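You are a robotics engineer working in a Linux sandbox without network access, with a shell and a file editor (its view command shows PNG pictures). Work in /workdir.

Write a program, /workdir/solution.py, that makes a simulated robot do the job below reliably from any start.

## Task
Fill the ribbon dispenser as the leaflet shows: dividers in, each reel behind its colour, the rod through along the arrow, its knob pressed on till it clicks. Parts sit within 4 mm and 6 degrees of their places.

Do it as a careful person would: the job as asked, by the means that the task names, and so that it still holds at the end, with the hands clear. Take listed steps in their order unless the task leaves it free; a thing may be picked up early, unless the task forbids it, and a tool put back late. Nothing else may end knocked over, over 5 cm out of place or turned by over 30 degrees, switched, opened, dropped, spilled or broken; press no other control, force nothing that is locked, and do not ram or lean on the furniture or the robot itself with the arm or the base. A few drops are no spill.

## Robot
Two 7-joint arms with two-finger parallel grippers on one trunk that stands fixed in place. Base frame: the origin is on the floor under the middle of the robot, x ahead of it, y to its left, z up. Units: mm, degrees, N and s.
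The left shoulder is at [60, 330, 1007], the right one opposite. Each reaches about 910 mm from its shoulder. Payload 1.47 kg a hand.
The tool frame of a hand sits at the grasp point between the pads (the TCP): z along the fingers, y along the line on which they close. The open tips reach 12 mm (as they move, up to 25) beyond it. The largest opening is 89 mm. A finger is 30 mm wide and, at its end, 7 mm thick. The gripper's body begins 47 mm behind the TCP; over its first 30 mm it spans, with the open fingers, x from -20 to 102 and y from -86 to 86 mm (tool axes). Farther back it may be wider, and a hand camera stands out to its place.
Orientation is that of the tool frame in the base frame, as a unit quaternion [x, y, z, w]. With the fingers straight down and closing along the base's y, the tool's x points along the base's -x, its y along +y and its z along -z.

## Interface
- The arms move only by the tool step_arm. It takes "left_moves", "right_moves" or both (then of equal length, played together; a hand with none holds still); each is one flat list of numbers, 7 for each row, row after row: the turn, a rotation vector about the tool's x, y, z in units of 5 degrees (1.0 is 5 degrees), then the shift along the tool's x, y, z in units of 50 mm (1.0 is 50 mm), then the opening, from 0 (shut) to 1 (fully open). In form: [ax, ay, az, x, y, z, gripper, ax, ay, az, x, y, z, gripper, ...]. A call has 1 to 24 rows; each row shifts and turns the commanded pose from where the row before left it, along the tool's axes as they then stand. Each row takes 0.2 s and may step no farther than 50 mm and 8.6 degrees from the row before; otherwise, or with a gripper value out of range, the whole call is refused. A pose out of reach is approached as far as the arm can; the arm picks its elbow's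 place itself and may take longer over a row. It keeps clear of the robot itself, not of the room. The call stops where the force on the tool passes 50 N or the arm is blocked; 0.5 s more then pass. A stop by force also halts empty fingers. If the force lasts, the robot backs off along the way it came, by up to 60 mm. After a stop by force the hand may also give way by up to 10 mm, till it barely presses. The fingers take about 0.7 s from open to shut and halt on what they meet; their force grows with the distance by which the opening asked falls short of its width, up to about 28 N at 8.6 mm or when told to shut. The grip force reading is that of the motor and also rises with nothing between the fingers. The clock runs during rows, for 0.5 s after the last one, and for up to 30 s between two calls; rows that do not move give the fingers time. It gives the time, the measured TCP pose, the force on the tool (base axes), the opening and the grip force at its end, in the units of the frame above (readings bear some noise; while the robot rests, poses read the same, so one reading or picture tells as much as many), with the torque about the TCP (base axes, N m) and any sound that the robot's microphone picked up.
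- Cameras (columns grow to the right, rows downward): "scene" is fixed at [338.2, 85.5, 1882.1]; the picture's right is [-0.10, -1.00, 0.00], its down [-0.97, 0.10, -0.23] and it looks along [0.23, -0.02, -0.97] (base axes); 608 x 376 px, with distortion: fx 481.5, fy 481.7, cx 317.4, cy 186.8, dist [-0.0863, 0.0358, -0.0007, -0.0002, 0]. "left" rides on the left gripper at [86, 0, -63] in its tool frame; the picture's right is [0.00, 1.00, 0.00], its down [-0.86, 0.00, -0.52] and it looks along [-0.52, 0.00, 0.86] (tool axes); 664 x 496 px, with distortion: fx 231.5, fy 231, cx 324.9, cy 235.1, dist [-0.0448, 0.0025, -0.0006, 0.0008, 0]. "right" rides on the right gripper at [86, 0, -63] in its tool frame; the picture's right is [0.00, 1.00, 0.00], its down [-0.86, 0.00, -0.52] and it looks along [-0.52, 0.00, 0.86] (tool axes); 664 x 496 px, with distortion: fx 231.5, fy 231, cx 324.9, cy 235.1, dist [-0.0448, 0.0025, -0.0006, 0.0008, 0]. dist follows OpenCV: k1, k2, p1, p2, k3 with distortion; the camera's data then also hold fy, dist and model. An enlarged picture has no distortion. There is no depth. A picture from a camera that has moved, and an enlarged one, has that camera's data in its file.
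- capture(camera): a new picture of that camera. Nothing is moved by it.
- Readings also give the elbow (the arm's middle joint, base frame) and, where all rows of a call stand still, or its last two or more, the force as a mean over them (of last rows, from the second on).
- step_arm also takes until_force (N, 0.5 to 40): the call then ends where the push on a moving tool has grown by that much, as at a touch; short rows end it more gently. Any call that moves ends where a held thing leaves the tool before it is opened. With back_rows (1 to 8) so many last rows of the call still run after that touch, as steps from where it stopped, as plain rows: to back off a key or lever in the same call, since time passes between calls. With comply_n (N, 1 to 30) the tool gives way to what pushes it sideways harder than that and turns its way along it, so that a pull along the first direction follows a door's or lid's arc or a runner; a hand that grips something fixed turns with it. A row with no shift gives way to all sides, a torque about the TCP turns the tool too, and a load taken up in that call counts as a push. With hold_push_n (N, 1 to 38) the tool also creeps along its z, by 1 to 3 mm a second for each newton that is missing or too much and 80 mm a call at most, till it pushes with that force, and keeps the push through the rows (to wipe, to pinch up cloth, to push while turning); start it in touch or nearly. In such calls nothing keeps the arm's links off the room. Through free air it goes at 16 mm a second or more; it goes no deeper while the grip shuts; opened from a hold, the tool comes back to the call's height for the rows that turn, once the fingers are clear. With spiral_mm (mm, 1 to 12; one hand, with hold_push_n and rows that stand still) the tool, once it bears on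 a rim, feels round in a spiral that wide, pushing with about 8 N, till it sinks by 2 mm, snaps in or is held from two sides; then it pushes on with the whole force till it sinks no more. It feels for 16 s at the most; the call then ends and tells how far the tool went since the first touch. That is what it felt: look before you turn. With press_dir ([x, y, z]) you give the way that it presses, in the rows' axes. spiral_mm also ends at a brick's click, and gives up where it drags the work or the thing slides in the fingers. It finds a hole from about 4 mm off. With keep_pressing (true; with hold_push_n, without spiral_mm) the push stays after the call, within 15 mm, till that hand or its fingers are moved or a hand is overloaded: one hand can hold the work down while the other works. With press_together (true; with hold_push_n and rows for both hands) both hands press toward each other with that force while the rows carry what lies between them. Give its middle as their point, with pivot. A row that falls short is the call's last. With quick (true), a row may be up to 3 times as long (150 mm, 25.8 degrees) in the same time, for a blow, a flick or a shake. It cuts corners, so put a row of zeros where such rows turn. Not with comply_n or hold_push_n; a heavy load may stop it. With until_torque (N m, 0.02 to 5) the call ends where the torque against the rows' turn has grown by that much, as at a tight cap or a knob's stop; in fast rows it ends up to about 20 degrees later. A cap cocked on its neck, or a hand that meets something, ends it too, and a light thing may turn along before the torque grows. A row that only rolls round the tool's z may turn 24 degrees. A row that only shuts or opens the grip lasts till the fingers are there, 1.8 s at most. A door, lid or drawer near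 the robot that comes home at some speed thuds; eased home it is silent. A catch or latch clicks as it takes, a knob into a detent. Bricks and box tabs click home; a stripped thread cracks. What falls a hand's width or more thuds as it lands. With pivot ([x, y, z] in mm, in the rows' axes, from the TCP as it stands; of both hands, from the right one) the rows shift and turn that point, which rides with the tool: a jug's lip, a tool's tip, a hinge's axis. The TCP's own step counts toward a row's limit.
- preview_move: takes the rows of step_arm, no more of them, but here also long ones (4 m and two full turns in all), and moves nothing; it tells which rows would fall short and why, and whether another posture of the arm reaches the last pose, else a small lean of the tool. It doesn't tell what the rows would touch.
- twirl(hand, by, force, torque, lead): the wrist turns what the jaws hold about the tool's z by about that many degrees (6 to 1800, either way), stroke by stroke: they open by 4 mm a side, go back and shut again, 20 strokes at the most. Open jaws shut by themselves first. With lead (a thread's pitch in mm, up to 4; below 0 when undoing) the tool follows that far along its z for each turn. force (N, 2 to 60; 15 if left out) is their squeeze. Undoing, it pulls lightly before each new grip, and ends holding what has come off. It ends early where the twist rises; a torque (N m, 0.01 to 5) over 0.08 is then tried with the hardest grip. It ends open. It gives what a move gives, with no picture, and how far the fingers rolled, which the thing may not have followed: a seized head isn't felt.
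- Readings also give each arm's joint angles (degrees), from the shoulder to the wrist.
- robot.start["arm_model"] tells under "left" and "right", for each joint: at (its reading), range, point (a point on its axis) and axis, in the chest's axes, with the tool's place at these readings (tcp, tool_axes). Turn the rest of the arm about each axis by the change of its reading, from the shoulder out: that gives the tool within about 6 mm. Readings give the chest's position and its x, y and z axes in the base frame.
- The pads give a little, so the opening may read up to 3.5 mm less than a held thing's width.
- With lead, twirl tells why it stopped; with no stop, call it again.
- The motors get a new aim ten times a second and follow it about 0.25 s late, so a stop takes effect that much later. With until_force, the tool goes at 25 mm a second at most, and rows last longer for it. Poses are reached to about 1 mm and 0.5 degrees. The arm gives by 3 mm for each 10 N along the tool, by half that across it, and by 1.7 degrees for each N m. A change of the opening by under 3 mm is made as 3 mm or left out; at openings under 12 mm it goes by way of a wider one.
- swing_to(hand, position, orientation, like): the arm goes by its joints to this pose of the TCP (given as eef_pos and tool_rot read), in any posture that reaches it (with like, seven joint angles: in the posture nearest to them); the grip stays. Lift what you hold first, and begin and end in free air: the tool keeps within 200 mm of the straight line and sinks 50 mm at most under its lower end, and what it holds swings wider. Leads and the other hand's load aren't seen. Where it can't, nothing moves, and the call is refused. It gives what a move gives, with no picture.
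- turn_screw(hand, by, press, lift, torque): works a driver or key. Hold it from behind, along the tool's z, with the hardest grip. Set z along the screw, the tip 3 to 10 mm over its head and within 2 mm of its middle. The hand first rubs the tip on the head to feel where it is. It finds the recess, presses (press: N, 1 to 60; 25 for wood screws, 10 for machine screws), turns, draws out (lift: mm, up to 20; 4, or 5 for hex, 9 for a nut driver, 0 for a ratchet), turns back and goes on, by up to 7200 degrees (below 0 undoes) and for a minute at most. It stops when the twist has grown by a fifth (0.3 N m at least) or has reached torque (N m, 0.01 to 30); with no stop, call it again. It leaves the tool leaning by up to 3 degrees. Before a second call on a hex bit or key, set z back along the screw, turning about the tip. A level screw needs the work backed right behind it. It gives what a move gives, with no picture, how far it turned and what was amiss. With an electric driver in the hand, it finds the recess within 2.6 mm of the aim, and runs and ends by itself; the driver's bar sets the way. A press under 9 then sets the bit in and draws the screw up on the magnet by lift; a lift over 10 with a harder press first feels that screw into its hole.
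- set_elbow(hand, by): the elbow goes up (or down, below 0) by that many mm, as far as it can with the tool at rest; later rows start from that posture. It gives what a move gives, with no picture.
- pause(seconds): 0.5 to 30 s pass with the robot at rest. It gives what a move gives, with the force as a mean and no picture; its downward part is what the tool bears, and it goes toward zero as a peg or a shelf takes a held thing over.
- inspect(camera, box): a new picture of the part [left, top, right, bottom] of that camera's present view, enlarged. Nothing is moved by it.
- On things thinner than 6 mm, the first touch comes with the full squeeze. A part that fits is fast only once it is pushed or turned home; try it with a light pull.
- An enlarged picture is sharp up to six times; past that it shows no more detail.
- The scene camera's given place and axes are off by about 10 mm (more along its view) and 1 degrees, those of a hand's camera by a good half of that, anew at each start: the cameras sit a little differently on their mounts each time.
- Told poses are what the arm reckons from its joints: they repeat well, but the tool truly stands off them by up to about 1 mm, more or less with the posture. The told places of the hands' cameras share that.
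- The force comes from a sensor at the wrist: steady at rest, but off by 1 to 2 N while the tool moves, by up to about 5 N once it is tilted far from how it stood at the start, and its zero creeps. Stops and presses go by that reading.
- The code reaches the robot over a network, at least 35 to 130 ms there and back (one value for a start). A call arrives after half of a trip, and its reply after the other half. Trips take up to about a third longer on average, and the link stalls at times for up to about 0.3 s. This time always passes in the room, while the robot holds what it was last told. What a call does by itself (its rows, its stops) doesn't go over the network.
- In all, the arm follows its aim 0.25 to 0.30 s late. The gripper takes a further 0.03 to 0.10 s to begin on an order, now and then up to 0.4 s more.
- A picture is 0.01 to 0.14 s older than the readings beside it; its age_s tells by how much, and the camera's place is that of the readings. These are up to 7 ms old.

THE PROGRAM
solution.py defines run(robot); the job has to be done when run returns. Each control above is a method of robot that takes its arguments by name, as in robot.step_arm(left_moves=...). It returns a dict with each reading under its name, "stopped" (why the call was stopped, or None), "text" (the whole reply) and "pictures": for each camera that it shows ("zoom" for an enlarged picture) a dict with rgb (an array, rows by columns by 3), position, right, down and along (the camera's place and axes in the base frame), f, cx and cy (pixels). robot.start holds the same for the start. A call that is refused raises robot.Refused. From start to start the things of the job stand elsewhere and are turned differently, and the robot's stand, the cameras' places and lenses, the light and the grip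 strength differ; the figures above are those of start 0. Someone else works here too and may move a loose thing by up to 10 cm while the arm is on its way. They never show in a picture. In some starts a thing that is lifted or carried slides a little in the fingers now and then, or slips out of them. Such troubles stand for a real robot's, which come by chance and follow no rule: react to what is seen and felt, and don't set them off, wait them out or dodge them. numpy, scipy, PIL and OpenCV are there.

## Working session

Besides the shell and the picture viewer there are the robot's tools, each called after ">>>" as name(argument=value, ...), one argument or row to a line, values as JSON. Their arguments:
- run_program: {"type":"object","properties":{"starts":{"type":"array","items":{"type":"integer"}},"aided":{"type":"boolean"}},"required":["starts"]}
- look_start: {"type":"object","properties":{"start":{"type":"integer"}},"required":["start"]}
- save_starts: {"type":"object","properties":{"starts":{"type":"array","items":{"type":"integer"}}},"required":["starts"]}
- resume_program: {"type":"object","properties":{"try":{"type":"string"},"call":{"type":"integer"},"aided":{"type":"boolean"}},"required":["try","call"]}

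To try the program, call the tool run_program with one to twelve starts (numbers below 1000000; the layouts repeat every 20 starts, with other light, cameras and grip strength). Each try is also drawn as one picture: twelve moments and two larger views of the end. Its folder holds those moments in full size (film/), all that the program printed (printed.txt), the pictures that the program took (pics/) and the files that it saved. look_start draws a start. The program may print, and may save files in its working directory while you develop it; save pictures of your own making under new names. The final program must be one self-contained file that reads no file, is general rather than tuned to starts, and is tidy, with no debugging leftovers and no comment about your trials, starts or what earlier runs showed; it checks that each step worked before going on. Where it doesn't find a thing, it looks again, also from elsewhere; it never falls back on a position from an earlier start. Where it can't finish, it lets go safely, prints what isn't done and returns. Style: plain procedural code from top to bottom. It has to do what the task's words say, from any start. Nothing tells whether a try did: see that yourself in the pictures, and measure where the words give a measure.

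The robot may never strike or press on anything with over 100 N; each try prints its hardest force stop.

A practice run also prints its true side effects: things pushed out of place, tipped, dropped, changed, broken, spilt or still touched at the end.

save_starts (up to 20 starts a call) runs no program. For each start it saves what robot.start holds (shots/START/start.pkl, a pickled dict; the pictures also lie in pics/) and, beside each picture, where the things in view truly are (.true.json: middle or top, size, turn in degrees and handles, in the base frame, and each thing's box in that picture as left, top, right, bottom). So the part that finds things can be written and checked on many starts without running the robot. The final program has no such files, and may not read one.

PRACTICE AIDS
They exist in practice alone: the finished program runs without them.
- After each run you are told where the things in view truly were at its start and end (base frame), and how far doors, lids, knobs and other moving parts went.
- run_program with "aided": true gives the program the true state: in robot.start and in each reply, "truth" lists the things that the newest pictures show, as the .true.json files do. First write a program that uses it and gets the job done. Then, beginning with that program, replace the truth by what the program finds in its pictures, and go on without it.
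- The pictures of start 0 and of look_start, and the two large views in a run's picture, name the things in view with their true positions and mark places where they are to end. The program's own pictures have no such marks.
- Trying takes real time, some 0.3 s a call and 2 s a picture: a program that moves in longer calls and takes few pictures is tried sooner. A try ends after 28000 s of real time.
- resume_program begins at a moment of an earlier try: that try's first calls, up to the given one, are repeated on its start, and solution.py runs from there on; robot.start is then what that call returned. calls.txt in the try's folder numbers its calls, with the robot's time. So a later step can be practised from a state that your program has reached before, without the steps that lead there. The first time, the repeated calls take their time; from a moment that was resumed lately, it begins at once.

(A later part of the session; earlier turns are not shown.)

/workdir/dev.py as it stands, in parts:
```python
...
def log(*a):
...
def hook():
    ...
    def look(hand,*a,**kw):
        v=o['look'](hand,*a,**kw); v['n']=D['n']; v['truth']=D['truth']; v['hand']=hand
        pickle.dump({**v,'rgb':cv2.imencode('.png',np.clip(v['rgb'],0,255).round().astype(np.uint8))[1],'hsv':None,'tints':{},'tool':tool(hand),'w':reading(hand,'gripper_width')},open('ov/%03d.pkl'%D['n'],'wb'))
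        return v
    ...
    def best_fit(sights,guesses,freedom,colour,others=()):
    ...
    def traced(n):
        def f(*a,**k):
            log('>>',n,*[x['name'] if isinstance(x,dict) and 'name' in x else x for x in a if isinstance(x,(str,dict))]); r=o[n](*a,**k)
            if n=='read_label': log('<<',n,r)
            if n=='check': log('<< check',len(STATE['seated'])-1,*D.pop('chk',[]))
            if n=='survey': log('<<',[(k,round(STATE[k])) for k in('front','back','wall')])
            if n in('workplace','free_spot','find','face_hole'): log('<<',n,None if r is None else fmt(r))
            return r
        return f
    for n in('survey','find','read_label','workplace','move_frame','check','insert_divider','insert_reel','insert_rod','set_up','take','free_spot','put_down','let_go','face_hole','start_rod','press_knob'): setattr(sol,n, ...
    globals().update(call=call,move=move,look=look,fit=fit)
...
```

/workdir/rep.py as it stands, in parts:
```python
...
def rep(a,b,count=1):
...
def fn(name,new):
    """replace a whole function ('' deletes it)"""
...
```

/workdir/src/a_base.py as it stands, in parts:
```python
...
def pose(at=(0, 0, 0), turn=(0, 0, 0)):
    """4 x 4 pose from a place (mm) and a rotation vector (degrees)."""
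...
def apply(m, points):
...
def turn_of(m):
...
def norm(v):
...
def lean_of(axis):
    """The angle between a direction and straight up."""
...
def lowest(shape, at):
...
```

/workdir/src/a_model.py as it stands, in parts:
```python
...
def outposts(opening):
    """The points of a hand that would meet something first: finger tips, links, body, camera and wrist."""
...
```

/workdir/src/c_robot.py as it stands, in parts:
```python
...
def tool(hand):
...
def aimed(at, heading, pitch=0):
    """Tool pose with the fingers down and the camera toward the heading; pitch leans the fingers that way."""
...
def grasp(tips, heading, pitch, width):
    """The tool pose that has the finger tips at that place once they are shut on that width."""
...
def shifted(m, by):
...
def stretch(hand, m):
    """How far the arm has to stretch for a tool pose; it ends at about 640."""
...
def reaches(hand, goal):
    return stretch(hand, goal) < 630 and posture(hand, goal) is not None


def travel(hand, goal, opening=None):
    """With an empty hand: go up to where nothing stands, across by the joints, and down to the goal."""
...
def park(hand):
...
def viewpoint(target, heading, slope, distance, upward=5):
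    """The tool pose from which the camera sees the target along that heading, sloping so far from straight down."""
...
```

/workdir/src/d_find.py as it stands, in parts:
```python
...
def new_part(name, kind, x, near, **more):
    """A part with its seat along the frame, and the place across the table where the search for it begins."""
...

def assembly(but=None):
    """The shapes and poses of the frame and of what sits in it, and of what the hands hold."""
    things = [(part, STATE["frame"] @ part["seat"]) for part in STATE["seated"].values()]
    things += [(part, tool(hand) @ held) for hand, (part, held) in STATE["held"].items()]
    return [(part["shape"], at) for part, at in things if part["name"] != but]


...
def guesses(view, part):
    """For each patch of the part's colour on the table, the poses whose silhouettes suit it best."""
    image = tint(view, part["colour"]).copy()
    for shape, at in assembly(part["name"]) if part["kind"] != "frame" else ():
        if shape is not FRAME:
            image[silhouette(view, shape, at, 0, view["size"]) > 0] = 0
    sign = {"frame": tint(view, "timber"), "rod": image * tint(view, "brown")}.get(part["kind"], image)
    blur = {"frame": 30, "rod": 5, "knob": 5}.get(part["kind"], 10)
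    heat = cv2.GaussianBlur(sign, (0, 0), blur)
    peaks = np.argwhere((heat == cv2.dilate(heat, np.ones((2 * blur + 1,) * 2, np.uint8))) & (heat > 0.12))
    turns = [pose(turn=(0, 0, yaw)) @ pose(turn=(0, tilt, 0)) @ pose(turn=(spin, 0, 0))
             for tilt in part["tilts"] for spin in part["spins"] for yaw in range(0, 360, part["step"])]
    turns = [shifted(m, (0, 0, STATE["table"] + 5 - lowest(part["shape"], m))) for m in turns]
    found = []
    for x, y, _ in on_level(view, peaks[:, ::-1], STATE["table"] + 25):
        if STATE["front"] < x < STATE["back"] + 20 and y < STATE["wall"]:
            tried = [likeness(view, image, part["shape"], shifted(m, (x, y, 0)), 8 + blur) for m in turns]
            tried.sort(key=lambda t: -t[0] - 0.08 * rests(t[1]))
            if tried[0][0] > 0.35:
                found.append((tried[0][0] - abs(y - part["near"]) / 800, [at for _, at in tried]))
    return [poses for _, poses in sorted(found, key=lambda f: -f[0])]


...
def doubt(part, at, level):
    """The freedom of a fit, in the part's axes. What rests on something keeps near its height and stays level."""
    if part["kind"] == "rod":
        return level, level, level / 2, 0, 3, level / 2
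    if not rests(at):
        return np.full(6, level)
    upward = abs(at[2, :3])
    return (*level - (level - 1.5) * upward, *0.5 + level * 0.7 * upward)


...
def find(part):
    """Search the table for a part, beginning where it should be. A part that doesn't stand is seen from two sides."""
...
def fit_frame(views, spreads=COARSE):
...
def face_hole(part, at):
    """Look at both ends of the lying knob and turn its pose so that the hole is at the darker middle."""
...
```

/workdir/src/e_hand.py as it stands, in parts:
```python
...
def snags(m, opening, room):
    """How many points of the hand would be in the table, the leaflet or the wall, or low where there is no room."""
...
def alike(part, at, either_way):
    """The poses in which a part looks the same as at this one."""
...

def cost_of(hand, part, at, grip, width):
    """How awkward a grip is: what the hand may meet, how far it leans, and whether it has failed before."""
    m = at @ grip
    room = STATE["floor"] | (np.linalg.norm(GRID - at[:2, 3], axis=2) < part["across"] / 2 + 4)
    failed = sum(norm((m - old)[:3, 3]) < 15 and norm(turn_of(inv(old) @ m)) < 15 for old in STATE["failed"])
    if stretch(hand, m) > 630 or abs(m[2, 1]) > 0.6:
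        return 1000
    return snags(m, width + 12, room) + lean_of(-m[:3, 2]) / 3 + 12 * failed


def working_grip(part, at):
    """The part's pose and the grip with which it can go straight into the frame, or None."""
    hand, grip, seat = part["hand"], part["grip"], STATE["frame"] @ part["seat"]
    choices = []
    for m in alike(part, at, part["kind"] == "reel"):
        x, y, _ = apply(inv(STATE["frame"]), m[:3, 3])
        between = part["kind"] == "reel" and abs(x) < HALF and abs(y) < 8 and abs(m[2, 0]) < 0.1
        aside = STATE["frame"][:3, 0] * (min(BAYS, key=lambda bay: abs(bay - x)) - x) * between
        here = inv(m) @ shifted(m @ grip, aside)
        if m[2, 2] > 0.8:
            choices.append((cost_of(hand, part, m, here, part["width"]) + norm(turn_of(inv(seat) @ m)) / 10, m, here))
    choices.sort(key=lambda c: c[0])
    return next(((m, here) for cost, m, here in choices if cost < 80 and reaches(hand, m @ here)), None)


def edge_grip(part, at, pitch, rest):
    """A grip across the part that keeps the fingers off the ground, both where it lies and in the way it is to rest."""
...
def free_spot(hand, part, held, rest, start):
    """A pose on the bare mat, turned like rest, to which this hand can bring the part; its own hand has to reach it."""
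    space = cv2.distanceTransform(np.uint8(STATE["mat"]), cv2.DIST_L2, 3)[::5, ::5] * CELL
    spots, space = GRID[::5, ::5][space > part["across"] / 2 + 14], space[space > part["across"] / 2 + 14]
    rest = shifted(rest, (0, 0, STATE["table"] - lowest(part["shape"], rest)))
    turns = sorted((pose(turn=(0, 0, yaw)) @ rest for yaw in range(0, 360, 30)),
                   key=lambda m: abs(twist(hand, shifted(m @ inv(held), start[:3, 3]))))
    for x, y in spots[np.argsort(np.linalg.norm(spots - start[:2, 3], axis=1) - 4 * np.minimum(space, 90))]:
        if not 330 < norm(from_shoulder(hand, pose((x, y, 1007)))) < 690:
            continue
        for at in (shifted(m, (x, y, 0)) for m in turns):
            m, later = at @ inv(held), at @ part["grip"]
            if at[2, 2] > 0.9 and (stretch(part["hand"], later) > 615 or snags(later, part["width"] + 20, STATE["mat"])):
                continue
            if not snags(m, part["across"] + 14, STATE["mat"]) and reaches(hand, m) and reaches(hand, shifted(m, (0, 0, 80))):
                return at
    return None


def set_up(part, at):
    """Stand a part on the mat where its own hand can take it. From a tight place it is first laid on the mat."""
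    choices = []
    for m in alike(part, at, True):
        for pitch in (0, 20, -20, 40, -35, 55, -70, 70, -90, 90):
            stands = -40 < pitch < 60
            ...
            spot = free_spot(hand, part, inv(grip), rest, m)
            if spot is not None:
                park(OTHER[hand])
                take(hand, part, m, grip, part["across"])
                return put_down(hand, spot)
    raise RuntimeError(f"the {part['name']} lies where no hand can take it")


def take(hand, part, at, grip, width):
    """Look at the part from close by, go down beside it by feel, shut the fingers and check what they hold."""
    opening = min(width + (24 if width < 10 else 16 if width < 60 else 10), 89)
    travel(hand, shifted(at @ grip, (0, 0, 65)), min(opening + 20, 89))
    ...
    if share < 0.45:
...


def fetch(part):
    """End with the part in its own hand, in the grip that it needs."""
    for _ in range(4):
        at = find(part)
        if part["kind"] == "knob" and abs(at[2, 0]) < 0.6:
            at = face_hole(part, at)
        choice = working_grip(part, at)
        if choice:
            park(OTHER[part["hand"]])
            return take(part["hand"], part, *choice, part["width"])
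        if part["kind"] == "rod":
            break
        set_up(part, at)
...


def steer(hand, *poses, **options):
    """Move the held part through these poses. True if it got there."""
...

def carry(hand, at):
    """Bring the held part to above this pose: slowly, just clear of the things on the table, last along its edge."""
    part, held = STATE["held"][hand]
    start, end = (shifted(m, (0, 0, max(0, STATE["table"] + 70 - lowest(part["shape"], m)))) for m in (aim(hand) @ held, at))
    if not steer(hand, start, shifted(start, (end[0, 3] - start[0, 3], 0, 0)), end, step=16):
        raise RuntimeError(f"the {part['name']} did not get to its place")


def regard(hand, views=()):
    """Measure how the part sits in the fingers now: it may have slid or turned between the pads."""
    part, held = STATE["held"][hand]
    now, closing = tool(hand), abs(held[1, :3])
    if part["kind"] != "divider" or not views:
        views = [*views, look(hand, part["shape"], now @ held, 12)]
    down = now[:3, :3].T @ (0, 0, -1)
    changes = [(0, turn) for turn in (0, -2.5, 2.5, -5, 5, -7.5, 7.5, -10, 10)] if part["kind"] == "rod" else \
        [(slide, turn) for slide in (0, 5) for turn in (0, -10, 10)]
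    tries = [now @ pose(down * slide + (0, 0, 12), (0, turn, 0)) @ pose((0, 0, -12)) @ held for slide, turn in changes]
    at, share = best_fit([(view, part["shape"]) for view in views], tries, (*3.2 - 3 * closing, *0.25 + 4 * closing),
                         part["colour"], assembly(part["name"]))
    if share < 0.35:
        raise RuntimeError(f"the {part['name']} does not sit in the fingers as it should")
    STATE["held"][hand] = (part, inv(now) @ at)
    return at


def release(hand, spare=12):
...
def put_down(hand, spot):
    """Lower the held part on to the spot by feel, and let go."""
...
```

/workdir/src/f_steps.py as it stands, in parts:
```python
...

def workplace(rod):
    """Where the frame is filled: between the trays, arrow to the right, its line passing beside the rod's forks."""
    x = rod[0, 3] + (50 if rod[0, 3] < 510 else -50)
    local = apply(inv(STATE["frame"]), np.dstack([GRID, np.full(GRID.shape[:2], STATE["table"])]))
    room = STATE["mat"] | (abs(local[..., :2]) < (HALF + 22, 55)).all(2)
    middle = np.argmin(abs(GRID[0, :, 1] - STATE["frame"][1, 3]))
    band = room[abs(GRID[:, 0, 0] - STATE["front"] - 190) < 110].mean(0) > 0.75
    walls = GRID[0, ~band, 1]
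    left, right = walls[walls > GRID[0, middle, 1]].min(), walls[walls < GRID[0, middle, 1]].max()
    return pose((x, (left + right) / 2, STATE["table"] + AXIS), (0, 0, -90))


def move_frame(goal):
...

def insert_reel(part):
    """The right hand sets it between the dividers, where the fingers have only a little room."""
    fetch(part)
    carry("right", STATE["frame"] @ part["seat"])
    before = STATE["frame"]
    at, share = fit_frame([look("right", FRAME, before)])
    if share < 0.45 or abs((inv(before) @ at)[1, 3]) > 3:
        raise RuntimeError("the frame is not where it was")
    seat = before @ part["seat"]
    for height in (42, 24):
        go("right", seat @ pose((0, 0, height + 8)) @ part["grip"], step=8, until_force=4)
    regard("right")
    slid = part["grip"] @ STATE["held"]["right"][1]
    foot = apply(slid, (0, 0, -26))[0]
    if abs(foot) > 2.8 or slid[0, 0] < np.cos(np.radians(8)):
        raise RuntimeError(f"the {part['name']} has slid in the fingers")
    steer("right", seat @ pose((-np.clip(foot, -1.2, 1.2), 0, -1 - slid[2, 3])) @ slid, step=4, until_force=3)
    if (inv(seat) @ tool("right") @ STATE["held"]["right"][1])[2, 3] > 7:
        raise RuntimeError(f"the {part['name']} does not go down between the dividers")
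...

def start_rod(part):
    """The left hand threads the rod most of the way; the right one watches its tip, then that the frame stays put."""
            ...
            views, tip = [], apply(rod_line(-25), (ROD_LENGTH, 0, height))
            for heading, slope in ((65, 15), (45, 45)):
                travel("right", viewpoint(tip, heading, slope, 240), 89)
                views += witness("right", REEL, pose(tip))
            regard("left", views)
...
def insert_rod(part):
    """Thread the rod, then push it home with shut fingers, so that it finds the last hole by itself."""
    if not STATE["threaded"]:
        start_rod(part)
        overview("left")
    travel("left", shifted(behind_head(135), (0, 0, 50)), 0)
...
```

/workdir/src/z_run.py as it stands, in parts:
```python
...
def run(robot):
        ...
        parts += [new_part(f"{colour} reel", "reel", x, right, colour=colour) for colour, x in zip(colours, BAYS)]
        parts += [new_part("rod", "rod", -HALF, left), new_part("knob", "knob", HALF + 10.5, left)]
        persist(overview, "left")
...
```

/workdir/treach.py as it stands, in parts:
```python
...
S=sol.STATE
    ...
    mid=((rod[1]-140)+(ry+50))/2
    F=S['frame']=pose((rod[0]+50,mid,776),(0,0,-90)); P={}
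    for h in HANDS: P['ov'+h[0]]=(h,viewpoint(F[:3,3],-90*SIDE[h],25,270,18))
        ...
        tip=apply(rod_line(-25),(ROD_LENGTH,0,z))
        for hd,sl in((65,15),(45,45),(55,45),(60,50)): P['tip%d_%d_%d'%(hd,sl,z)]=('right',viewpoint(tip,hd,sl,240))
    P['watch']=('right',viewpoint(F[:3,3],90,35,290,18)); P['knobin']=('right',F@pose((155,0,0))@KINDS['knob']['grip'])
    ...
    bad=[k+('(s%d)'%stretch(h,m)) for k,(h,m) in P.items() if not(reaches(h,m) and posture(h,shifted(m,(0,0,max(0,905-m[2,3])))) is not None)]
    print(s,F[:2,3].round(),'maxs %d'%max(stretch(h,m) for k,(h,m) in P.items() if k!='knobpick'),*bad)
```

```bash
cd /workdir; python - <<'E'
from rep import *
rep('STATE["table"] + 5 - lowest(part["shape"], m)','STATE["table"] + 3 - lowest(part["shape"], m)')
rep('level - (level - 1.5) * upward','level - (level - 2.5) * upward')
rep('''def assembly(but=None):''','''def footprint(margin):
    """The cells of the table on which the frame stands."""
    local = apply(inv(STATE["frame"]), np.dstack([GRID, np.full(GRID.shape[:2], STATE["table"])]))
    return (abs(local[..., :2]) < (HALF + margin, 37 + margin)).all(2)


def assembly(but=None):''')
fn('workplace','''
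def workplace(rod):
    """Where the frame is filled: between the trays, arrow to the right, its line passing beside the rod's forks."""
    room = STATE["mat"] | footprint(20)
    band = room[abs(GRID[:, 0, 0] - STATE["front"] - 190) < 110].mean(0) > 0.75
    walls, y = GRID[0, ~band, 1], STATE["frame"][1, 3]
    middle = (walls[walls > y].min() + walls[walls < y].max()) / 2
    places = [pose((rod[0, 3] + x, middle + y, STATE["table"] + AXIS), (0, 0, -90))
              for x in (50, -55) for y in (0, -10, 10)]
    ends = [(KINDS[kind], pose((x, 0, 50))) for kind, x in (("divider", SLOTS[-1]), ("reel", BAYS[0]))]
    return min(places, key=lambda at: max(605, *(stretch(kind["hand"], at @ end @ kind["grip"]) for kind, end in ends)))
''')
fn('cost_of','''
def cost_of(hand, part, at, grip, width):
    """How awkward a grip is: what the hand may meet, how far it leans, and whether it has failed before."""
    m = at @ grip
    lean = lean_of(-m[:3, 2])
    if stretch(hand, m) > 630 or abs(m[2, 1]) > 0.6 or lean > 62:
        return 1000
    room = STATE["floor"] | (np.linalg.norm(GRID - at[:2, 3], axis=2) < part["across"] / 2 + 4)
    points = apply(inv(STATE["frame"]) @ m, outposts(width + 14))
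    inside = (abs(apply(inv(STATE["frame"]), at[:3, 3])[:2]) < (HALF + 25, 30)).all()
    on_frame = not inside and (abs(points + (0, 0, 10)) < (HALF + 2, 39, 32)).all(1).any()
    failed = sum(norm((m - old)[:3, 3]) < 15 and norm(turn_of(inv(old) @ m)) < 25 for old in STATE["failed"])
    return snags(m, width + 14, room) * (1 + 2 * (lean > 25)) + lean / 3 + 45 * on_frame + 20 * failed
''')
fn('working_grip','''
def working_grips(part, at):
    """The grips with which a part can go straight into the frame; a reel in there is gripped amid its bay."""
    seat = STATE["frame"] @ part["seat"]
    x, y, _ = apply(inv(STATE["frame"]), at[:3, 3])
    between = part["kind"] == "reel" and abs(x) < HALF and abs(y) < 8 and abs(at[2, 0]) < 0.1
    aside = STATE["frame"][:3, 0] * (min(BAYS, key=lambda bay: abs(bay - x)) - x) * between
    return [(norm(turn_of(inv(seat) @ m)) / 20, part["hand"], m, inv(m) @ shifted(m @ part["grip"], aside), part["width"],
             None) for m in alike(part, at, part["kind"] == "reel") if m[2, 2] > 0.8]
''')
fn('set_up','''
def passing_grips(part, at):
    """The grips with which a part can be stood on the mat; from a tight place it is first laid down there."""
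    grips = []
    for m in alike(part, at, True) if part["kind"] != "rod" else ():
        for pitch in (0, 20, -20, 40, -35, 55, -70, 70, -90, 90):
            stands = -40 < pitch < 60
            rest = pose(turn=(0, 0 if stands else -90 * np.sign(pitch), 0))
            if lean_of(-(m @ aimed((0, 0, 0), 0, pitch))[:3, 2]) < 62:
                grips.append((50 - 25 * stands, m, edge_grip(part, m, pitch, rest), part["across"], rest))
        if part["kind"] == "reel":
            grips.append((25, m, grasp((0, 0, -3), 90, 0, 20), 20, pose()))
    return [(cost + 3 * (hand != part["hand"]), hand, *way) for cost, *way in grips for hand in HANDS]


def pick(part, at, grips):
    """Take the part by the best of these grips, and set it on the mat unless that is its working grip."""
    grips = sorted(((cost + cost_of(hand, part, m, grip, width), hand, m, grip, width, rest)
                    for cost, hand, m, grip, width, rest in grips), key=lambda g: g[0])
    for cost, hand, m, grip, width, rest in grips[:30]:
        if cost < 130 and reaches(hand, m @ grip) and reaches(hand, shifted(m @ grip, (0, 0, 80))):
            spot = None if rest is None else free_spot(hand, part, inv(grip), rest, m)
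            if rest is None or spot is not None:
                park(OTHER[hand])
                take(hand, part, m, grip, width)
                return rest is None or put_down(hand, spot)
    raise RuntimeError(f"the {part['name']} lies where no hand can take it")
''')
fn('fetch','''
def fetch(part):
    """End with the part in its own hand, in the grip that it needs."""
    for _ in range(4):
        at = find(part)
        if part["kind"] == "knob" and abs(at[2, 0]) < 0.6:
            at = face_hole(part, at)
        pick(part, working_grips(part, at) + passing_grips(part, at))
        if part["hand"] in STATE["held"]:
            return
    raise RuntimeError(f"the {part['name']} does not lie so that it can be put in")
''')
rep('def pick(part, at, grips):','def pick(part, grips):')
rep('''                return rest is None or put_down(hand, spot)
''','''                if spot is not None:
                    put_down(hand, spot)
                return
''')
rep('''cv2.distanceTransform(np.uint8(STATE["mat"]), cv2.DIST_L2, 3)''','''cv2.distanceTransform(np.uint8(bare), cv2.DIST_L2, 3)''')
rep('''    space = cv2.distanceTransform(np.uint8(bare)''','''    bare = STATE["mat"] & ~footprint(10)
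    space = cv2.distanceTransform(np.uint8(bare)''')
rep('''snags(later, part["width"] + 20, STATE["mat"])''','''snags(later, part["width"] + 20, bare)''')
rep('''snags(m, part["across"] + 14, STATE["mat"])''','''snags(m, part["across"] + 14, bare)''')
rep('''min(width + (24 if width < 10 else 16 if width < 60 else 10), 89)''','''width + (24 if width < 10 else 13)''')
fn('carry','''
def carry(hand, at):
    """Bring the held part to above this pose, slowly and just clear of the things on the table."""
    part, held = STATE["held"][hand]
    way = [shifted(m, (0, 0, max(0, STATE["table"] + 70 - lowest(part["shape"], m)))) for m in (aim(hand) @ held, at)]
    if not steer(hand, *way, step=16):
        raise RuntimeError(f"the {part['name']} did not get to its place")
''')
fn('regard','''
def regard(hand, views=()):
    """Measure how the part sits in the fingers now: it may have slid between the pads, and a long one turned."""
    part, held = STATE["held"][hand]
    now, closing = tool(hand), abs(held[1, :3])
    if part["kind"] != "divider" or not views:
        views = [*views, look(hand, part["shape"], now @ held, 12)]
    down = now[:3, :3].T @ (0, 0, -1)
    turns = {"rod": (0, -2.5, 2.5, -5, 5, -7.5, 7.5, -10, 10), "divider": (0, -10, 10)}.get(part["kind"], (0,))
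    tries = [now @ pose(down * slide + (0, 0, 12), (0, turn, 0)) @ pose((0, 0, -12)) @ held
             for slide in (0, 4) for turn in turns]
    freedom = (*3.2 - 3 * closing, *0.25 + 4 * closing * (len(turns) > 1))
    at, share = best_fit([(view, part["shape"]) for view in views], tries, freedom, part["colour"], assembly(part["name"]))
    if share < 0.3:
        raise RuntimeError(f"the {part['name']} does not sit in the fingers as it should")
    STATE["held"][hand] = (part, inv(now) @ at)
''')
fn('insert_reel','''
def insert_reel(part):
    """The right hand sets it between the dividers, where the fingers have only a little room."""
    fetch(part)
    carry("right", STATE["frame"] @ part["seat"])
    at, share = fit_frame([look("right", FRAME, STATE["frame"])])
    if share < 0.45 or abs((inv(STATE["frame"]) @ at)[1, 3]) > 3:
        raise RuntimeError("the frame is not where it was")
    seat = STATE["frame"] @ part["seat"]
    for height in (50, 34):
        go("right", seat @ pose((0, 0, height)) @ part["grip"], step=8, until_force=4)
    regard("right")
    slid = (part["grip"] @ STATE["held"]["right"][1])[:3, 3]
    steer("right", seat @ pose((slid[0] - np.clip(slid[0], -1, 1), 0, -1)), step=4, until_force=3)
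    if (inv(seat) @ tool("right") @ STATE["held"]["right"][1])[2, 3] > 7:
        raise RuntimeError(f"the {part['name']} does not go down between the dividers")
    release("right", 11)
''')
rep('((65, 15), (45, 45))','((65, 15), (50, 45))')
rep('''def start_rod(part):''','''def clear_line(knob):
    """Lay the knob aside if it lies where the rod and the hand on it have to pass."""
    at = find(knob)
    x, y, _ = apply(inv(STATE["frame"]), at[:3, 3])
    if abs(y) < 42 and -HALF - ROD_LENGTH - 80 < x < 0:
        pick(knob, passing_grips(knob, at))


def start_rod(part):''')
rep('''    if not STATE["threaded"]:
        start_rod(part)''','''    if not STATE["threaded"]:
        clear_line(part["knob"])
        start_rod(part)''')
rep('''        parts += [new_part("rod", "rod", -HALF, left), new_part("knob", "knob", HALF + 10.5, left)]''','''        knob = new_part("knob", "knob", HALF + 10.5, left)
        parts += [new_part("rod", "rod", -HALF, left, knob=knob), knob]''')
s=open('dev.py').read()
s=s.replace("'set_up','take'","'clear_line','take'")
open('dev.py','w').write(s)
s=open('treach.py').read()
s=s.replace("F=S['frame']=pose((rod[0]+50,mid,776),(0,0,-90)); P={}","""places=[pose((rod[0]+x,mid+y,776),(0,0,-90)) for x in(50,-55) for y in(0,-10,10)]; ends=[(KINDS[k],pose((x,0,50))) for k,x in(("divider",76),("reel",-95))]
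    F=S['frame']=min(places,key=lambda at:max(605,*(stretch(k["hand"],at@e@k["grip"]) for k,e in ends))); P={}""").replace("((65,15),(45,45),(55,45),(60,50))","((65,15),(50,45))").replace("print(s,F","print(s,int(F[0,3]-rod[0]),F")
open('treach.py','w').write(s)
E
python lint.py | grep -v long; python treach.py | paste - -
```

```text
shadow best_fit {'guesses'}
unused local overview {None}
1260 lines
0 -55 [539.  28.] maxs 589 knobpick(s646)	1 50 [494. -62.] maxs 522
2 50 [544.  28.] maxs 593	3 -55 [ 489. -122.] maxs 568 tip50_45_0(s161) tip50_45_35(s153)
4 -55 [484.  84.] maxs 593 knobpick(s650)	5 50 [ 494. -114.] maxs 564 tip50_45_35(s161)
6 50 [594. -22.] maxs 599	7 -55 [ 589. -106.] maxs 616
8 -55 [539. -62.] maxs 551	9 50 [ 494. -116.] maxs 566 tip50_45_0(s168) tip50_45_35(s160)
10 50 [540.  33.] maxs 594	11 50 [594. -61.] maxs 587
12 50 [ 493. -122.] maxs 569 tip50_45_0(s164) tip50_45_35(s157)	13 50 [594. -66.] maxs 591
14 -55 [589.  26.] maxs 625 knobpick(s679)	15 -55 [ 539. -112.] maxs 589
16 -55 [589. -69.] maxs 590	17 -55 [ 539. -113.] maxs 590
18 50 [494.  84.] maxs 599	19 50 [544.  28.] maxs 593
```

```bash
cd /workdir; python - <<'E'
from rep import *
rep('return stretch(hand, goal) < 630 and','return 175 < stretch(hand, goal) < 630 and')
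rep('''                travel("right", viewpoint(tip, heading, slope, 240), 89)
''','''                places = [viewpoint(tip, heading + turn, slope, 240) for turn in (0, 6, 12, 18)]
                travel("right", max(places, key=lambda m: reaches("right", m)), 89)
''')
s=open('dev.py').read()
s=s.replace("'tool':tool(hand),","'state':{k:STATE.get(k) for k in('front','back','wall','table','frame','middle','workplace')},'seated':[(p['name'],p['kind'],p['seat']) for p in STATE['seated'].values()],'tool':tool(hand),")
open('dev.py','w').write(s)
E
cat > res.py <<'E'
"""summary of a run from the logs"""
import sys,glob,re
for d in sorted(glob.glob('/workdir/runs/%03d_*'%int(sys.argv[1])),key=lambda d:int(d.split('start')[1])):
    L=open(d+'/log.txt').read()
    print(d.split('_')[1],open(d+'/calls.txt').read().splitlines()[-1].split()[:2],re.findall(r'PRINT (.*)',L))
E
```

```text
(no output)
```

>>> run_program(
  starts=[0,2,3,10,14,7,12,4],
  aided=true,
)

```text
start 0: the program ran to its end; ended at 963 s after 557 calls; force stops 0; side effects: none; picture: runs/014_start0/film.png
truly, at the start (base frame, mm): dispenser frame middle [581.0, -10.0, 768.0], turned 153.0 degrees; ribbon divider middle [687.0, 426.0, 768.0], turned -90.0 degrees; ribbon divider middle [687.0, 378.0, 768.0], turned -90.0 degrees; ribbon divider middle [687.0, 330.0, 768.0], turned -90.0 degrees; ribbon divider middle [687.0, 282.0, 768.0], turned -90.0 degrees; ribbon divider middle [687.0, 234.0, 768.0], turned -90.0 degrees; blue satin reel middle [670.0, -260.0, 771.0], turned -180.0 degrees; yellow satin reel middle [560.0, -335.0, 771.0], turned -180.0 degrees; red satin reel middle [560.0, -185.0, 771.0], turned -180.0 degrees; green satin reel middle [670.0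, -185.0, 771.0], turned -180.0 degrees; purple satin reel middle [670.0, -335.0, 771.0], turned -180.0 degrees; orange satin reel middle [560.0, -260.0, 771.0], turned -180.0 degrees; ribbon rod middle [594.0, 330.0, 763.0], turned 0.0 degrees; rod end knob middle [535.0, 290.0, 762.0], turned -82.0 degrees
truly, at the end (base frame, mm): dispenser frame middle [539.0, 16.0, 768.0], turned -90.0 degrees; ribbon divider middle [539.0, 92.0, 773.0], turned -90.0 degrees; ribbon divider middle [539.0, 15.0, 773.0], turned -90.0 degrees; ribbon divider middle [539.0, -22.0, 773.0], turned -90.0 degrees; ribbon divider middle [539.0, -61.0, 773.0], turned -90.0 degrees; ribbon divider middle [540.0, 54.0, 773.0], turned -90.0 degrees; blue satin reel middle [540.0, 111.0, 776.0], turned 180.0 degrees; yellow satin reel middle [540.0, 73.0, 776.0], turned -180.0 degrees; red satin reel middle [539.0, 34.0, 776.0], turned -180.0 degrees; green satin reel middle [540.0, -4.0, 776.0], turned -180.0 degrees; purple satin reel middle [539.0, -41.0, 776.0], turned -163.0 degrees; orange satin reel middle [540.0, -80.0, 776.0], turned 0.0 degrees; ribbon rod middle [539.0, 18.0, 775.0], turned 0.0 degrees; rod end knob middle [680.0, 81.0, 751.0], turned -108.0 degrees; white reel tray middle [631.0, -260.0, 746.0], turned -90.0 degrees; pink parts tray middle [635.0, 330.0, 752.0], turned -90.0 degrees
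Trouble: the left arm does not reach [759. 216. 814.].
Trouble: the left arm does not reach [760. 215. 814.].
Trouble: the left arm does not reach [759. 216. 814.].
Trouble: the left arm does not reach [760. 216. 814.].
Trouble: the left arm does not reach [760. 216. 814.].
Trouble: the left arm does not reach [759. 216. 814.].
Trouble: the left arm does not reach [759. 216. 814.].
Stopped: the knob does not go into its place. Not done: knob.

start 2: the program ran to its end; ended at 905 s after 543 calls; force stops 0; side effects: none; picture: runs/014_start2/film.png
truly, at the start (base frame, mm): dispenser frame middle [521.0, 53.0, 768.0], turned -1.0 degrees; ribbon divider middle [587.0, 426.0, 768.0], turned -90.0 degrees; ribbon divider middle [587.0, 378.0, 768.0], turned -90.0 degrees; ribbon divider middle [587.0, 330.0, 768.0], turned -90.0 degrees; ribbon divider middle [587.0, 282.0, 768.0], turned -90.0 degrees; ribbon divider middle [587.0, 234.0, 768.0], turned -90.0 degrees; blue satin reel middle [557.0, -260.0, 771.0], turned -180.0 degrees; yellow satin reel middle [447.0, -335.0, 771.0], turned -180.0 degrees; red satin reel middle [447.0, -185.0, 771.0], turned -180.0 degrees; green satin reel middle [557.0, -185.0, 771.0], turned -180.0 degrees; purple satin reel middle [557.0, -335.0, 771.0], turned -180.0 degrees; orange satin reel middle [447.0, -260.0, 771.0], turned -180.0 degrees; ribbon rod middle [494.0, 330.0, 763.0], turned 0.0 degrees; rod end knob middle [435.0, 290.0, 762.0], turned -82.0 degrees; white reel tray middle [517.0, -260.0, 746.0], turned -90.0 degrees; pink parts tray middle [535.0, 330.0, 752.0], turned -90.0 degrees
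truly, at the end (base frame, mm): dispenser frame middle [545.0, 26.0, 768.0], turned -90.0 degrees; ribbon divider middle [546.0, 26.0, 773.0], turned -90.0 degrees; ribbon divider middle [546.0, -51.0, 773.0], turned -90.0 degrees; ribbon divider middle [546.0, -13.0, 773.0], turned -90.0 degrees; ribbon divider middle [545.0, 63.0, 773.0], turned -90.0 degrees; ribbon divider middle [545.0, 101.0, 773.0], turned -90.0 degrees; blue satin reel middle [545.0, 120.0, 776.0], turned -178.0 degrees; yellow satin reel middle [546.0, 83.0, 776.0], turned 1.0 degrees; red satin reel middle [546.0, 44.0, 776.0], turned -179.0 degrees; green satin reel middle [546.0, 6.0, 776.0], turned -5.0 degrees; purple satin reel middle [546.0, -32.0, 776.0], turned -136.0 degrees; orange satin reel middle [419.0, -59.0, 766.0], turned 120.0 degrees; ribbon rod middle [494.0, 330.0, 763.0], turned 0.0 degrees; rod end knob middle [435.0, 290.0, 762.0], turned -85.0 degrees; white reel tray middle [518.0, -260.0, 746.0], turned -90.0 degrees; pink parts tray middle [535.0, 330.0, 752.0], turned -90.0 degrees
Trouble: the orange reel does not sit in the fingers as it should.
Trouble: the orange reel does not sit in the fingers as it should.
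Trouble: the orange reel does not sit in the fingers as it should.
Trouble: the orange reel does not sit in the fingers as it should.
Trouble: the orange reel does not sit in the fingers as it should.
Trouble: the orange reel does not sit in the fingers as it should.
Trouble: the orange reel does not sit in the fingers as it should.
Stopped: the orange reel does not go into its place. Not done: orange reel, rod, knob.

start 3: the program ran to its end; ended at 939 s after 544 calls; force stops 0; side effects: none; picture: runs/014_start3/film.png
truly, at the start (base frame, mm): dispenser frame middle [538.0, -88.0, 768.0], turned 14.0 degrees; ribbon divider middle [637.0, 276.0, 768.0], turned -90.0 degrees; ribbon divider middle [637.0, 228.0, 768.0], turned -90.0 degrees; ribbon divider middle [637.0, 180.0, 768.0], turned -90.0 degrees; ribbon divider middle [637.0, 132.0, 768.0], turned -90.0 degrees; ribbon divider middle [637.0, 84.0, 768.0], turned -90.0 degrees; blue satin reel middle [620.0, -410.0, 771.0], turned -180.0 degrees; yellow satin reel middle [510.0, -485.0, 771.0], turned -180.0 degrees; red satin reel middle [510.0, -335.0, 771.0], turned -180.0 degrees; green satin reel middle [620.0, -335.0, 771.0], turned -180.0 degrees; purple satin reel middle [620.0, -485.0, 771.0], turned -180.0 degrees; orange satin reel middle [510.0, -410.0, 771.0], turned -180.0 degrees; ribbon rod middle [544.0, 180.0, 763.0], turned 0.0 degrees; rod end knob middle [485.0, 140.0, 762.0], turned -82.0 degrees; pink parts tray middle [585.0, 180.0, 752.0], turned -90.0 degrees; white reel tray middle [580.0, -410.0, 746.0], turned -90.0 degrees
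truly, at the end (base frame, mm): dispenser frame middle [489.0, -123.0, 768.0], turned -90.0 degrees; ribbon divider middle [489.0, -85.0, 773.0], turned -90.0 degrees; ribbon divider middle [488.0, -123.0, 773.0], turned -90.0 degrees; ribbon divider middle [489.0, -199.0, 773.0], turned -90.0 degrees; ribbon divider middle [489.0, -161.0, 773.0], turned -90.0 degrees; ribbon divider middle [489.0, -47.0, 773.0], turned -90.0 degrees; blue satin reel middle [490.0, -29.0, 776.0], turned -14.0 degrees; yellow satin reel middle [489.0, -66.0, 776.0], turned -14.0 degrees; red satin reel middle [489.0, -105.0, 776.0], turned -14.0 degrees; green satin reel middle [488.0, -142.0, 776.0], turned -126.0 degrees; purple satin reel middle [488.0, -180.0, 776.0], turned -126.0 degrees; orange satin reel middle [640.0, -184.0, 766.0], turned 89.0 degrees; ribbon rod middle [544.0, 180.0, 763.0], turned 0.0 degrees; rod end knob middle [485.0, 140.0, 762.0], turned -85.0 degrees; white reel tray middle [581.0, -410.0, 746.0], turned -90.0 degrees; pink parts tray middle [585.0, 180.0, 752.0], turned -90.0 degrees
Trouble: the orange reel does not sit in the fingers as it should.
Trouble: the orange reel does not sit in the fingers as it should.
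Trouble: the orange reel does not sit in the fingers as it should.
Trouble: the orange reel does not sit in the fingers as it should.
Trouble: the orange reel does not sit in the fingers as it should.
Trouble: the orange reel does not sit in the fingers as it should.
Trouble: the orange reel does not sit in the fingers as it should.
Stopped: the orange reel does not go into its place. Not done: orange reel, rod, knob.

start 10: the program ran to its end; ended at 950 s after 559 calls; force stops 0; side effects: none; picture: runs/014_start10/film.png
truly, at the start (base frame, mm): dispenser frame middle [467.0, 32.0, 768.0], turned 102.0 degrees; ribbon divider middle [585.0, 430.0, 768.0], turned -91.0 degrees; ribbon divider middle [584.0, 382.0, 768.0], turned -91.0 degrees; ribbon divider middle [583.0, 334.0, 768.0], turned -91.0 degrees; ribbon divider middle [582.0, 286.0, 768.0], turned -91.0 degrees; ribbon divider middle [582.0, 238.0, 768.0], turned -91.0 degrees; blue satin reel middle [589.0, -254.0, 771.0], turned 180.0 degrees; yellow satin reel middle [479.0, -329.0, 771.0], turned 180.0 degrees; red satin reel middle [479.0, -179.0, 771.0], turned 180.0 degrees; green satin reel middle [589.0, -179.0, 771.0], turned 180.0 degrees; purple satin reel middle [589.0, -329.0, 771.0], turned 180.0 degrees; orange satin reel middle [479.0, -254.0, 771.0], turned 180.0 degrees; ribbon rod middle [490.0, 335.0, 763.0], turned -1.0 degrees; rod end knob middle [431.0, 296.0, 762.0], turned -83.0 degrees; white reel tray middle [549.0, -254.0, 746.0], turned -90.0 degrees; pink parts tray middle [531.0, 334.0, 752.0], turned -91.0 degrees
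truly, at the end (base frame, mm): dispenser frame middle [542.0, 33.0, 768.0], turned -90.0 degrees; ribbon divider middle [542.0, 33.0, 773.0], turned -89.0 degrees; ribbon divider middle [543.0, -43.0, 773.0], turned -90.0 degrees; ribbon divider middle [542.0, -5.0, 773.0], turned -89.0 degrees; ribbon divider middle [541.0, 71.0, 773.0], turned -89.0 degrees; ribbon divider middle [541.0, 109.0, 773.0], turned -90.0 degrees; blue satin reel middle [542.0, 128.0, 776.0], turned 1.0 degrees; yellow satin reel middle [541.0, 90.0, 776.0], turned -179.0 degrees; red satin reel middle [542.0, 52.0, 776.0], turned -179.0 degrees; green satin reel middle [541.0, 14.0, 776.0], turned -180.0 degrees; purple satin reel middle [543.0, -23.0, 776.0], turned -179.0 degrees; orange satin reel middle [542.0, -63.0, 776.0], turned -179.0 degrees; ribbon rod middle [490.0, 335.0, 763.0], turned -1.0 degrees; rod end knob middle [431.0, 296.0, 762.0], turned -86.0 degrees; white reel tray middle [549.0, -254.0, 746.0], turned -90.0 degrees; pink parts tray middle [531.0, 334.0, 752.0], turned -91.0 degrees
Trouble: the divider 5 slipped out.
Trouble: the orange reel does not sit in the fingers as it should.
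Trouble: the orange reel does not sit in the fingers as it should.
Trouble: the orange reel does not sit in the fingers as it should.
Trouble: the orange reel does not sit in the fingers as it should.
Trouble: the orange reel does not sit in the fingers as it should.
Trouble: the orange reel does not sit in the fingers as it should.
Stopped: the orange reel does not go into its place. Not done: rod, knob.

start 14: the program ran to its end; ended at 150 s after 100 calls; force stops 0; side effects: none; picture: runs/014_start14/film.png
truly, at the start (base frame, mm): dispenser frame middle [638.0, -15.0, 768.0], turned -175.0 degrees; ribbon divider middle [737.0, 426.0, 768.0], turned -90.0 degrees; ribbon divider middle [737.0, 378.0, 768.0], turned -90.0 degrees; ribbon divider middle [737.0, 330.0, 768.0], turned -90.0 degrees; ribbon divider middle [737.0, 282.0, 768.0], turned -90.0 degrees; ribbon divider middle [737.0, 234.0, 768.0], turned -90.0 degrees; blue satin reel middle [716.0, -243.0, 771.0], turned -175.0 degrees; yellow satin reel middle [612.0, -327.0, 771.0], turned -175.0 degrees; red satin reel middle [600.0, -177.0, 771.0], turned -175.0 degrees; green satin reel middle [709.0, -168.0, 771.0], turned -175.0 degrees; purple satin reel middle [722.0, -318.0, 771.0], turned -175.0 degrees; orange satin reel middle [606.0, -252.0, 771.0], turned -175.0 degrees; ribbon rod middle [644.0, 330.0, 763.0], turned 0.0 degrees; rod end knob middle [585.0, 290.0, 762.0], turned -82.0 degrees
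truly, at the end (base frame, mm): dispenser frame middle [592.0, 15.0, 768.0], turned -175.0 degrees; ribbon divider middle [737.0, 426.0, 768.0], turned -90.0 degrees; ribbon divider middle [737.0, 378.0, 768.0], turned -90.0 degrees; ribbon divider middle [737.0, 330.0, 768.0], turned -90.0 degrees; ribbon divider middle [737.0, 282.0, 768.0], turned -90.0 degrees; ribbon divider middle [737.0, 234.0, 768.0], turned -90.0 degrees; blue satin reel middle [716.0, -243.0, 771.0], turned -175.0 degrees; yellow satin reel middle [612.0, -327.0, 771.0], turned -175.0 degrees; red satin reel middle [600.0, -177.0, 771.0], turned -175.0 degrees; green satin reel middle [709.0, -168.0, 771.0], turned -175.0 degrees; purple satin reel middle [722.0, -318.0, 771.0], turned -175.0 degrees; orange satin reel middle [606.0, -252.0, 771.0], turned -175.0 degrees; ribbon rod middle [644.0, 330.0, 763.0], turned 0.0 degrees; rod end knob middle [585.0, 290.0, 762.0], turned -82.0 degrees; pink parts tray middle [685.0, 330.0, 752.0], turned -90.0 degrees; white reel tray middle [676.0, -246.0, 746.0], turned -85.0 degrees
Trouble: the fingers did not shut on the frame.
Trouble: the frame is not where it was.
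Trouble: the frame is not where it was.
Trouble: the frame is not where it was.
Trouble: the frame is not where it was.
Trouble: the frame is not where it was.
Stopped: too many troubles. Not done: divider 1, divider 2, divider 3, divider 4, divider 5, blue reel, yellow reel, red reel, green reel, purple reel, orange reel, rod, knob.

start 7: the program ran to its end; ended at 982 s after 604 calls; force stops 0; side effects: none; picture: runs/014_start7/film.png
truly, at the start (base frame, mm): dispenser frame middle [638.0, -136.0, 768.0], turned -31.0 degrees; ribbon divider middle [737.0, 276.0, 768.0], turned -90.0 degrees; ribbon divider middle [737.0, 228.0, 768.0], turned -90.0 degrees; ribbon divider middle [737.0, 180.0, 768.0], turned -90.0 degrees; ribbon divider middle [737.0, 132.0, 768.0], turned -90.0 degrees; ribbon divider middle [737.0, 84.0, 768.0], turned -90.0 degrees; blue satin reel middle [732.0, -396.0, 771.0], turned -179.0 degrees; yellow satin reel middle [624.0, -473.0, 771.0], turned -179.0 degrees; red satin reel middle [620.0, -323.0, 771.0], turned -179.0 degrees; green satin reel middle [730.0, -321.0, 771.0], turned -179.0 degrees; purple satin reel middle [734.0, -471.0, 771.0], turned -179.0 degrees; orange satin reel middle [622.0, -398.0, 771.0], turned -179.0 degrees; ribbon rod middle [644.0, 180.0, 763.0], turned 0.0 degrees; rod end knob middle [585.0, 140.0, 762.0], turned -82.0 degrees
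truly, at the end (base frame, mm): dispenser frame middle [587.0, -119.0, 768.0], turned -89.0 degrees; ribbon divider middle [586.0, -43.0, 773.0], turned -89.0 degrees; ribbon divider middle [587.0, -119.0, 773.0], turned -89.0 degrees; ribbon divider middle [588.0, -195.0, 773.0], turned -89.0 degrees; ribbon divider middle [587.0, -157.0, 773.0], turned -89.0 degrees; ribbon divider middle [586.0, -81.0, 773.0], turned -89.0 degrees; blue satin reel middle [584.0, -25.0, 776.0], turned -179.0 degrees; yellow satin reel middle [587.0, -62.0, 776.0], turned 1.0 degrees; red satin reel middle [587.0, -99.0, 776.0], turned -179.0 degrees; green satin reel middle [586.0, -139.0, 776.0], turned -2.0 degrees; purple satin reel middle [588.0, -176.0, 776.0], turned 1.0 degrees; orange satin reel middle [588.0, -214.0, 776.0], turned 0.0 degrees; ribbon rod middle [587.0, -117.0, 775.0], turned 1.0 degrees; rod end knob middle [641.0, 14.0, 749.0], turned 136.0 degrees; pink parts tray middle [689.0, 177.0, 752.0], turned -90.0 degrees; white reel tray middle [692.0, -397.0, 746.0], turned -89.0 degrees
Trouble: the rod is not to be found.
Trouble: the knob did not get to its place.
the knob did not get to its place
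Trouble: the fingers met something beside the knob.
Trouble: the fingers met something beside the knob.
Trouble: the fingers met something beside the knob.
Trouble: the fingers met something beside the knob.
Trouble: the knob did not get to its place.
the knob did not get to its place
Stopped: the rod does not go into its place. Not done: knob.

start 12: the program ran to its end; ended at 1087 s after 641 calls; force stops 0; side effects: none; picture: runs/014_start12/film.png
truly, at the start (base frame, mm): dispenser frame middle [490.0, -114.0, 768.0], turned 65.0 degrees; ribbon divider middle [535.0, 279.0, 768.0], turned -90.0 degrees; ribbon divider middle [535.0, 231.0, 768.0], turned -90.0 degrees; ribbon divider middle [535.0, 183.0, 768.0], turned -90.0 degrees; ribbon divider middle [536.0, 135.0, 768.0], turned -90.0 degrees; ribbon divider middle [536.0, 87.0, 768.0], turned -90.0 degrees; blue satin reel middle [520.0, -410.0, 771.0], turned -180.0 degrees; yellow satin reel middle [410.0, -485.0, 771.0], turned -180.0 degrees; red satin reel middle [410.0, -335.0, 771.0], turned -180.0 degrees; green satin reel middle [520.0, -335.0, 771.0], turned -180.0 degrees; purple satin reel middle [520.0, -485.0, 771.0], turned -180.0 degrees; orange satin reel middle [410.0, -410.0, 771.0], turned -180.0 degrees; ribbon rod middle [443.0, 182.0, 763.0], turned 0.0 degrees; rod end knob middle [384.0, 142.0, 762.0], turned -81.0 degrees; pink parts tray middle [483.0, 182.0, 752.0], turned -90.0 degrees; white reel tray middle [480.0, -410.0, 746.0], turned -90.0 degrees
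truly, at the end (base frame, mm): dispenser frame middle [492.0, -110.0, 768.0], turned -90.0 degrees; ribbon divider middle [493.0, -34.0, 773.0], turned -90.0 degrees; ribbon divider middle [493.0, -110.0, 773.0], turned -90.0 degrees; ribbon divider middle [492.0, -148.0, 773.0], turned -90.0 degrees; ribbon divider middle [492.0, -186.0, 773.0], turned -90.0 degrees; ribbon divider middle [492.0, -72.0, 773.0], turned -90.0 degrees; blue satin reel middle [494.0, -15.0, 776.0], turned 0.0 degrees; yellow satin reel middle [493.0, -52.0, 776.0], turned 0.0 degrees; red satin reel middle [493.0, -91.0, 776.0], turned -1.0 degrees; green satin reel middle [492.0, -129.0, 776.0], turned 0.0 degrees; purple satin reel middle [492.0, -167.0, 776.0], turned 0.0 degrees; orange satin reel middle [491.0, -206.0, 776.0], turned 0.0 degrees; ribbon rod middle [491.0, -107.0, 775.0], turned 0.0 degrees; rod end knob middle [490.0, -240.0, 775.0], turned 179.0 degrees; white reel tray middle [480.0, -410.0, 746.0], turned -90.0 degrees; pink parts tray middle [483.0, 181.0, 752.0], turned -90.0 degrees
truly, parts that move: pink mailer left front ear turns from 90 (shut) to 0 (open) degrees: -0 at the start, -0 to -0 on the way, -0 at the end
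Trouble: the orange reel does not sit in the fingers as it should.
Trouble: the orange reel is not to be found.
Trouble: the orange reel does not sit in the fingers as it should.
Trouble: the orange reel does not sit in the fingers as it should.
The dispenser is filled.

start 4: the program ran to its end; ended at 975 s after 567 calls; force stops 0; side effects: none; picture: runs/014_start4/film.png
truly, at the start (base frame, mm): dispenser frame middle [541.0, 82.0, 768.0], turned -20.0 degrees; ribbon divider middle [636.0, 470.0, 768.0], turned -93.0 degrees; ribbon divider middle [634.0, 422.0, 768.0], turned -93.0 degrees; ribbon divider middle [631.0, 374.0, 768.0], turned -93.0 degrees; ribbon divider middle [629.0, 326.0, 768.0], turned -93.0 degrees; ribbon divider middle [626.0, 278.0, 768.0], turned -93.0 degrees; blue satin reel middle [611.0, -196.0, 771.0], turned 180.0 degrees; yellow satin reel middle [500.0, -270.0, 771.0], turned 180.0 degrees; red satin reel middle [502.0, -120.0, 771.0], turned 180.0 degrees; green satin reel middle [612.0, -121.0, 771.0], turned 180.0 degrees; purple satin reel middle [610.0, -271.0, 771.0], turned 180.0 degrees; orange satin reel middle [501.0, -195.0, 771.0], turned 180.0 degrees; ribbon rod middle [539.0, 379.0, 763.0], turned -3.0 degrees; rod end knob middle [477.0, 342.0, 762.0], turned -85.0 degrees; white reel tray middle [571.0, -195.0, 746.0], turned -90.0 degrees
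truly, at the end (base frame, mm): dispenser frame middle [491.0, 80.0, 768.0], turned -90.0 degrees; ribbon divider middle [491.0, 80.0, 773.0], turned -90.0 degrees; ribbon divider middle [491.0, 42.0, 773.0], turned -90.0 degrees; ribbon divider middle [491.0, 4.0, 773.0], turned -90.0 degrees; ribbon divider middle [491.0, 118.0, 773.0], turned -90.0 degrees; ribbon divider middle [491.0, 156.0, 773.0], turned -90.0 degrees; blue satin reel middle [490.0, 175.0, 776.0], turned 0.0 degrees; yellow satin reel middle [492.0, 137.0, 776.0], turned 0.0 degrees; red satin reel middle [492.0, 99.0, 776.0], turned 0.0 degrees; green satin reel middle [491.0, 60.0, 776.0], turned 0.0 degrees; purple satin reel middle [493.0, 23.0, 776.0], turned 0.0 degrees; orange satin reel middle [492.0, -16.0, 776.0], turned 0.0 degrees; ribbon rod middle [491.0, 82.0, 775.0], turned 0.0 degrees; rod end knob middle [639.0, 19.0, 751.0], turned -51.0 degrees; white reel tray middle [572.0, -195.0, 746.0], turned -90.0 degrees; pink parts tray middle [579.0, 377.0, 752.0], turned -93.0 degrees
Trouble: the right arm does not reach [ 717. -118.  814.].
Trouble: the right arm does not reach [ 717. -118.  814.].
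Trouble: the right arm does not reach [ 717. -118.  814.].
Trouble: the right arm does not reach [ 717. -118.  814.].
Trouble: the right arm does not reach [ 717. -118.  814.].
Trouble: the right arm does not reach [ 717. -118.  814.].
Trouble: the right arm does not reach [ 717. -117.  814.].
Stopped: the knob does not go into its place. Not done: knob.
```

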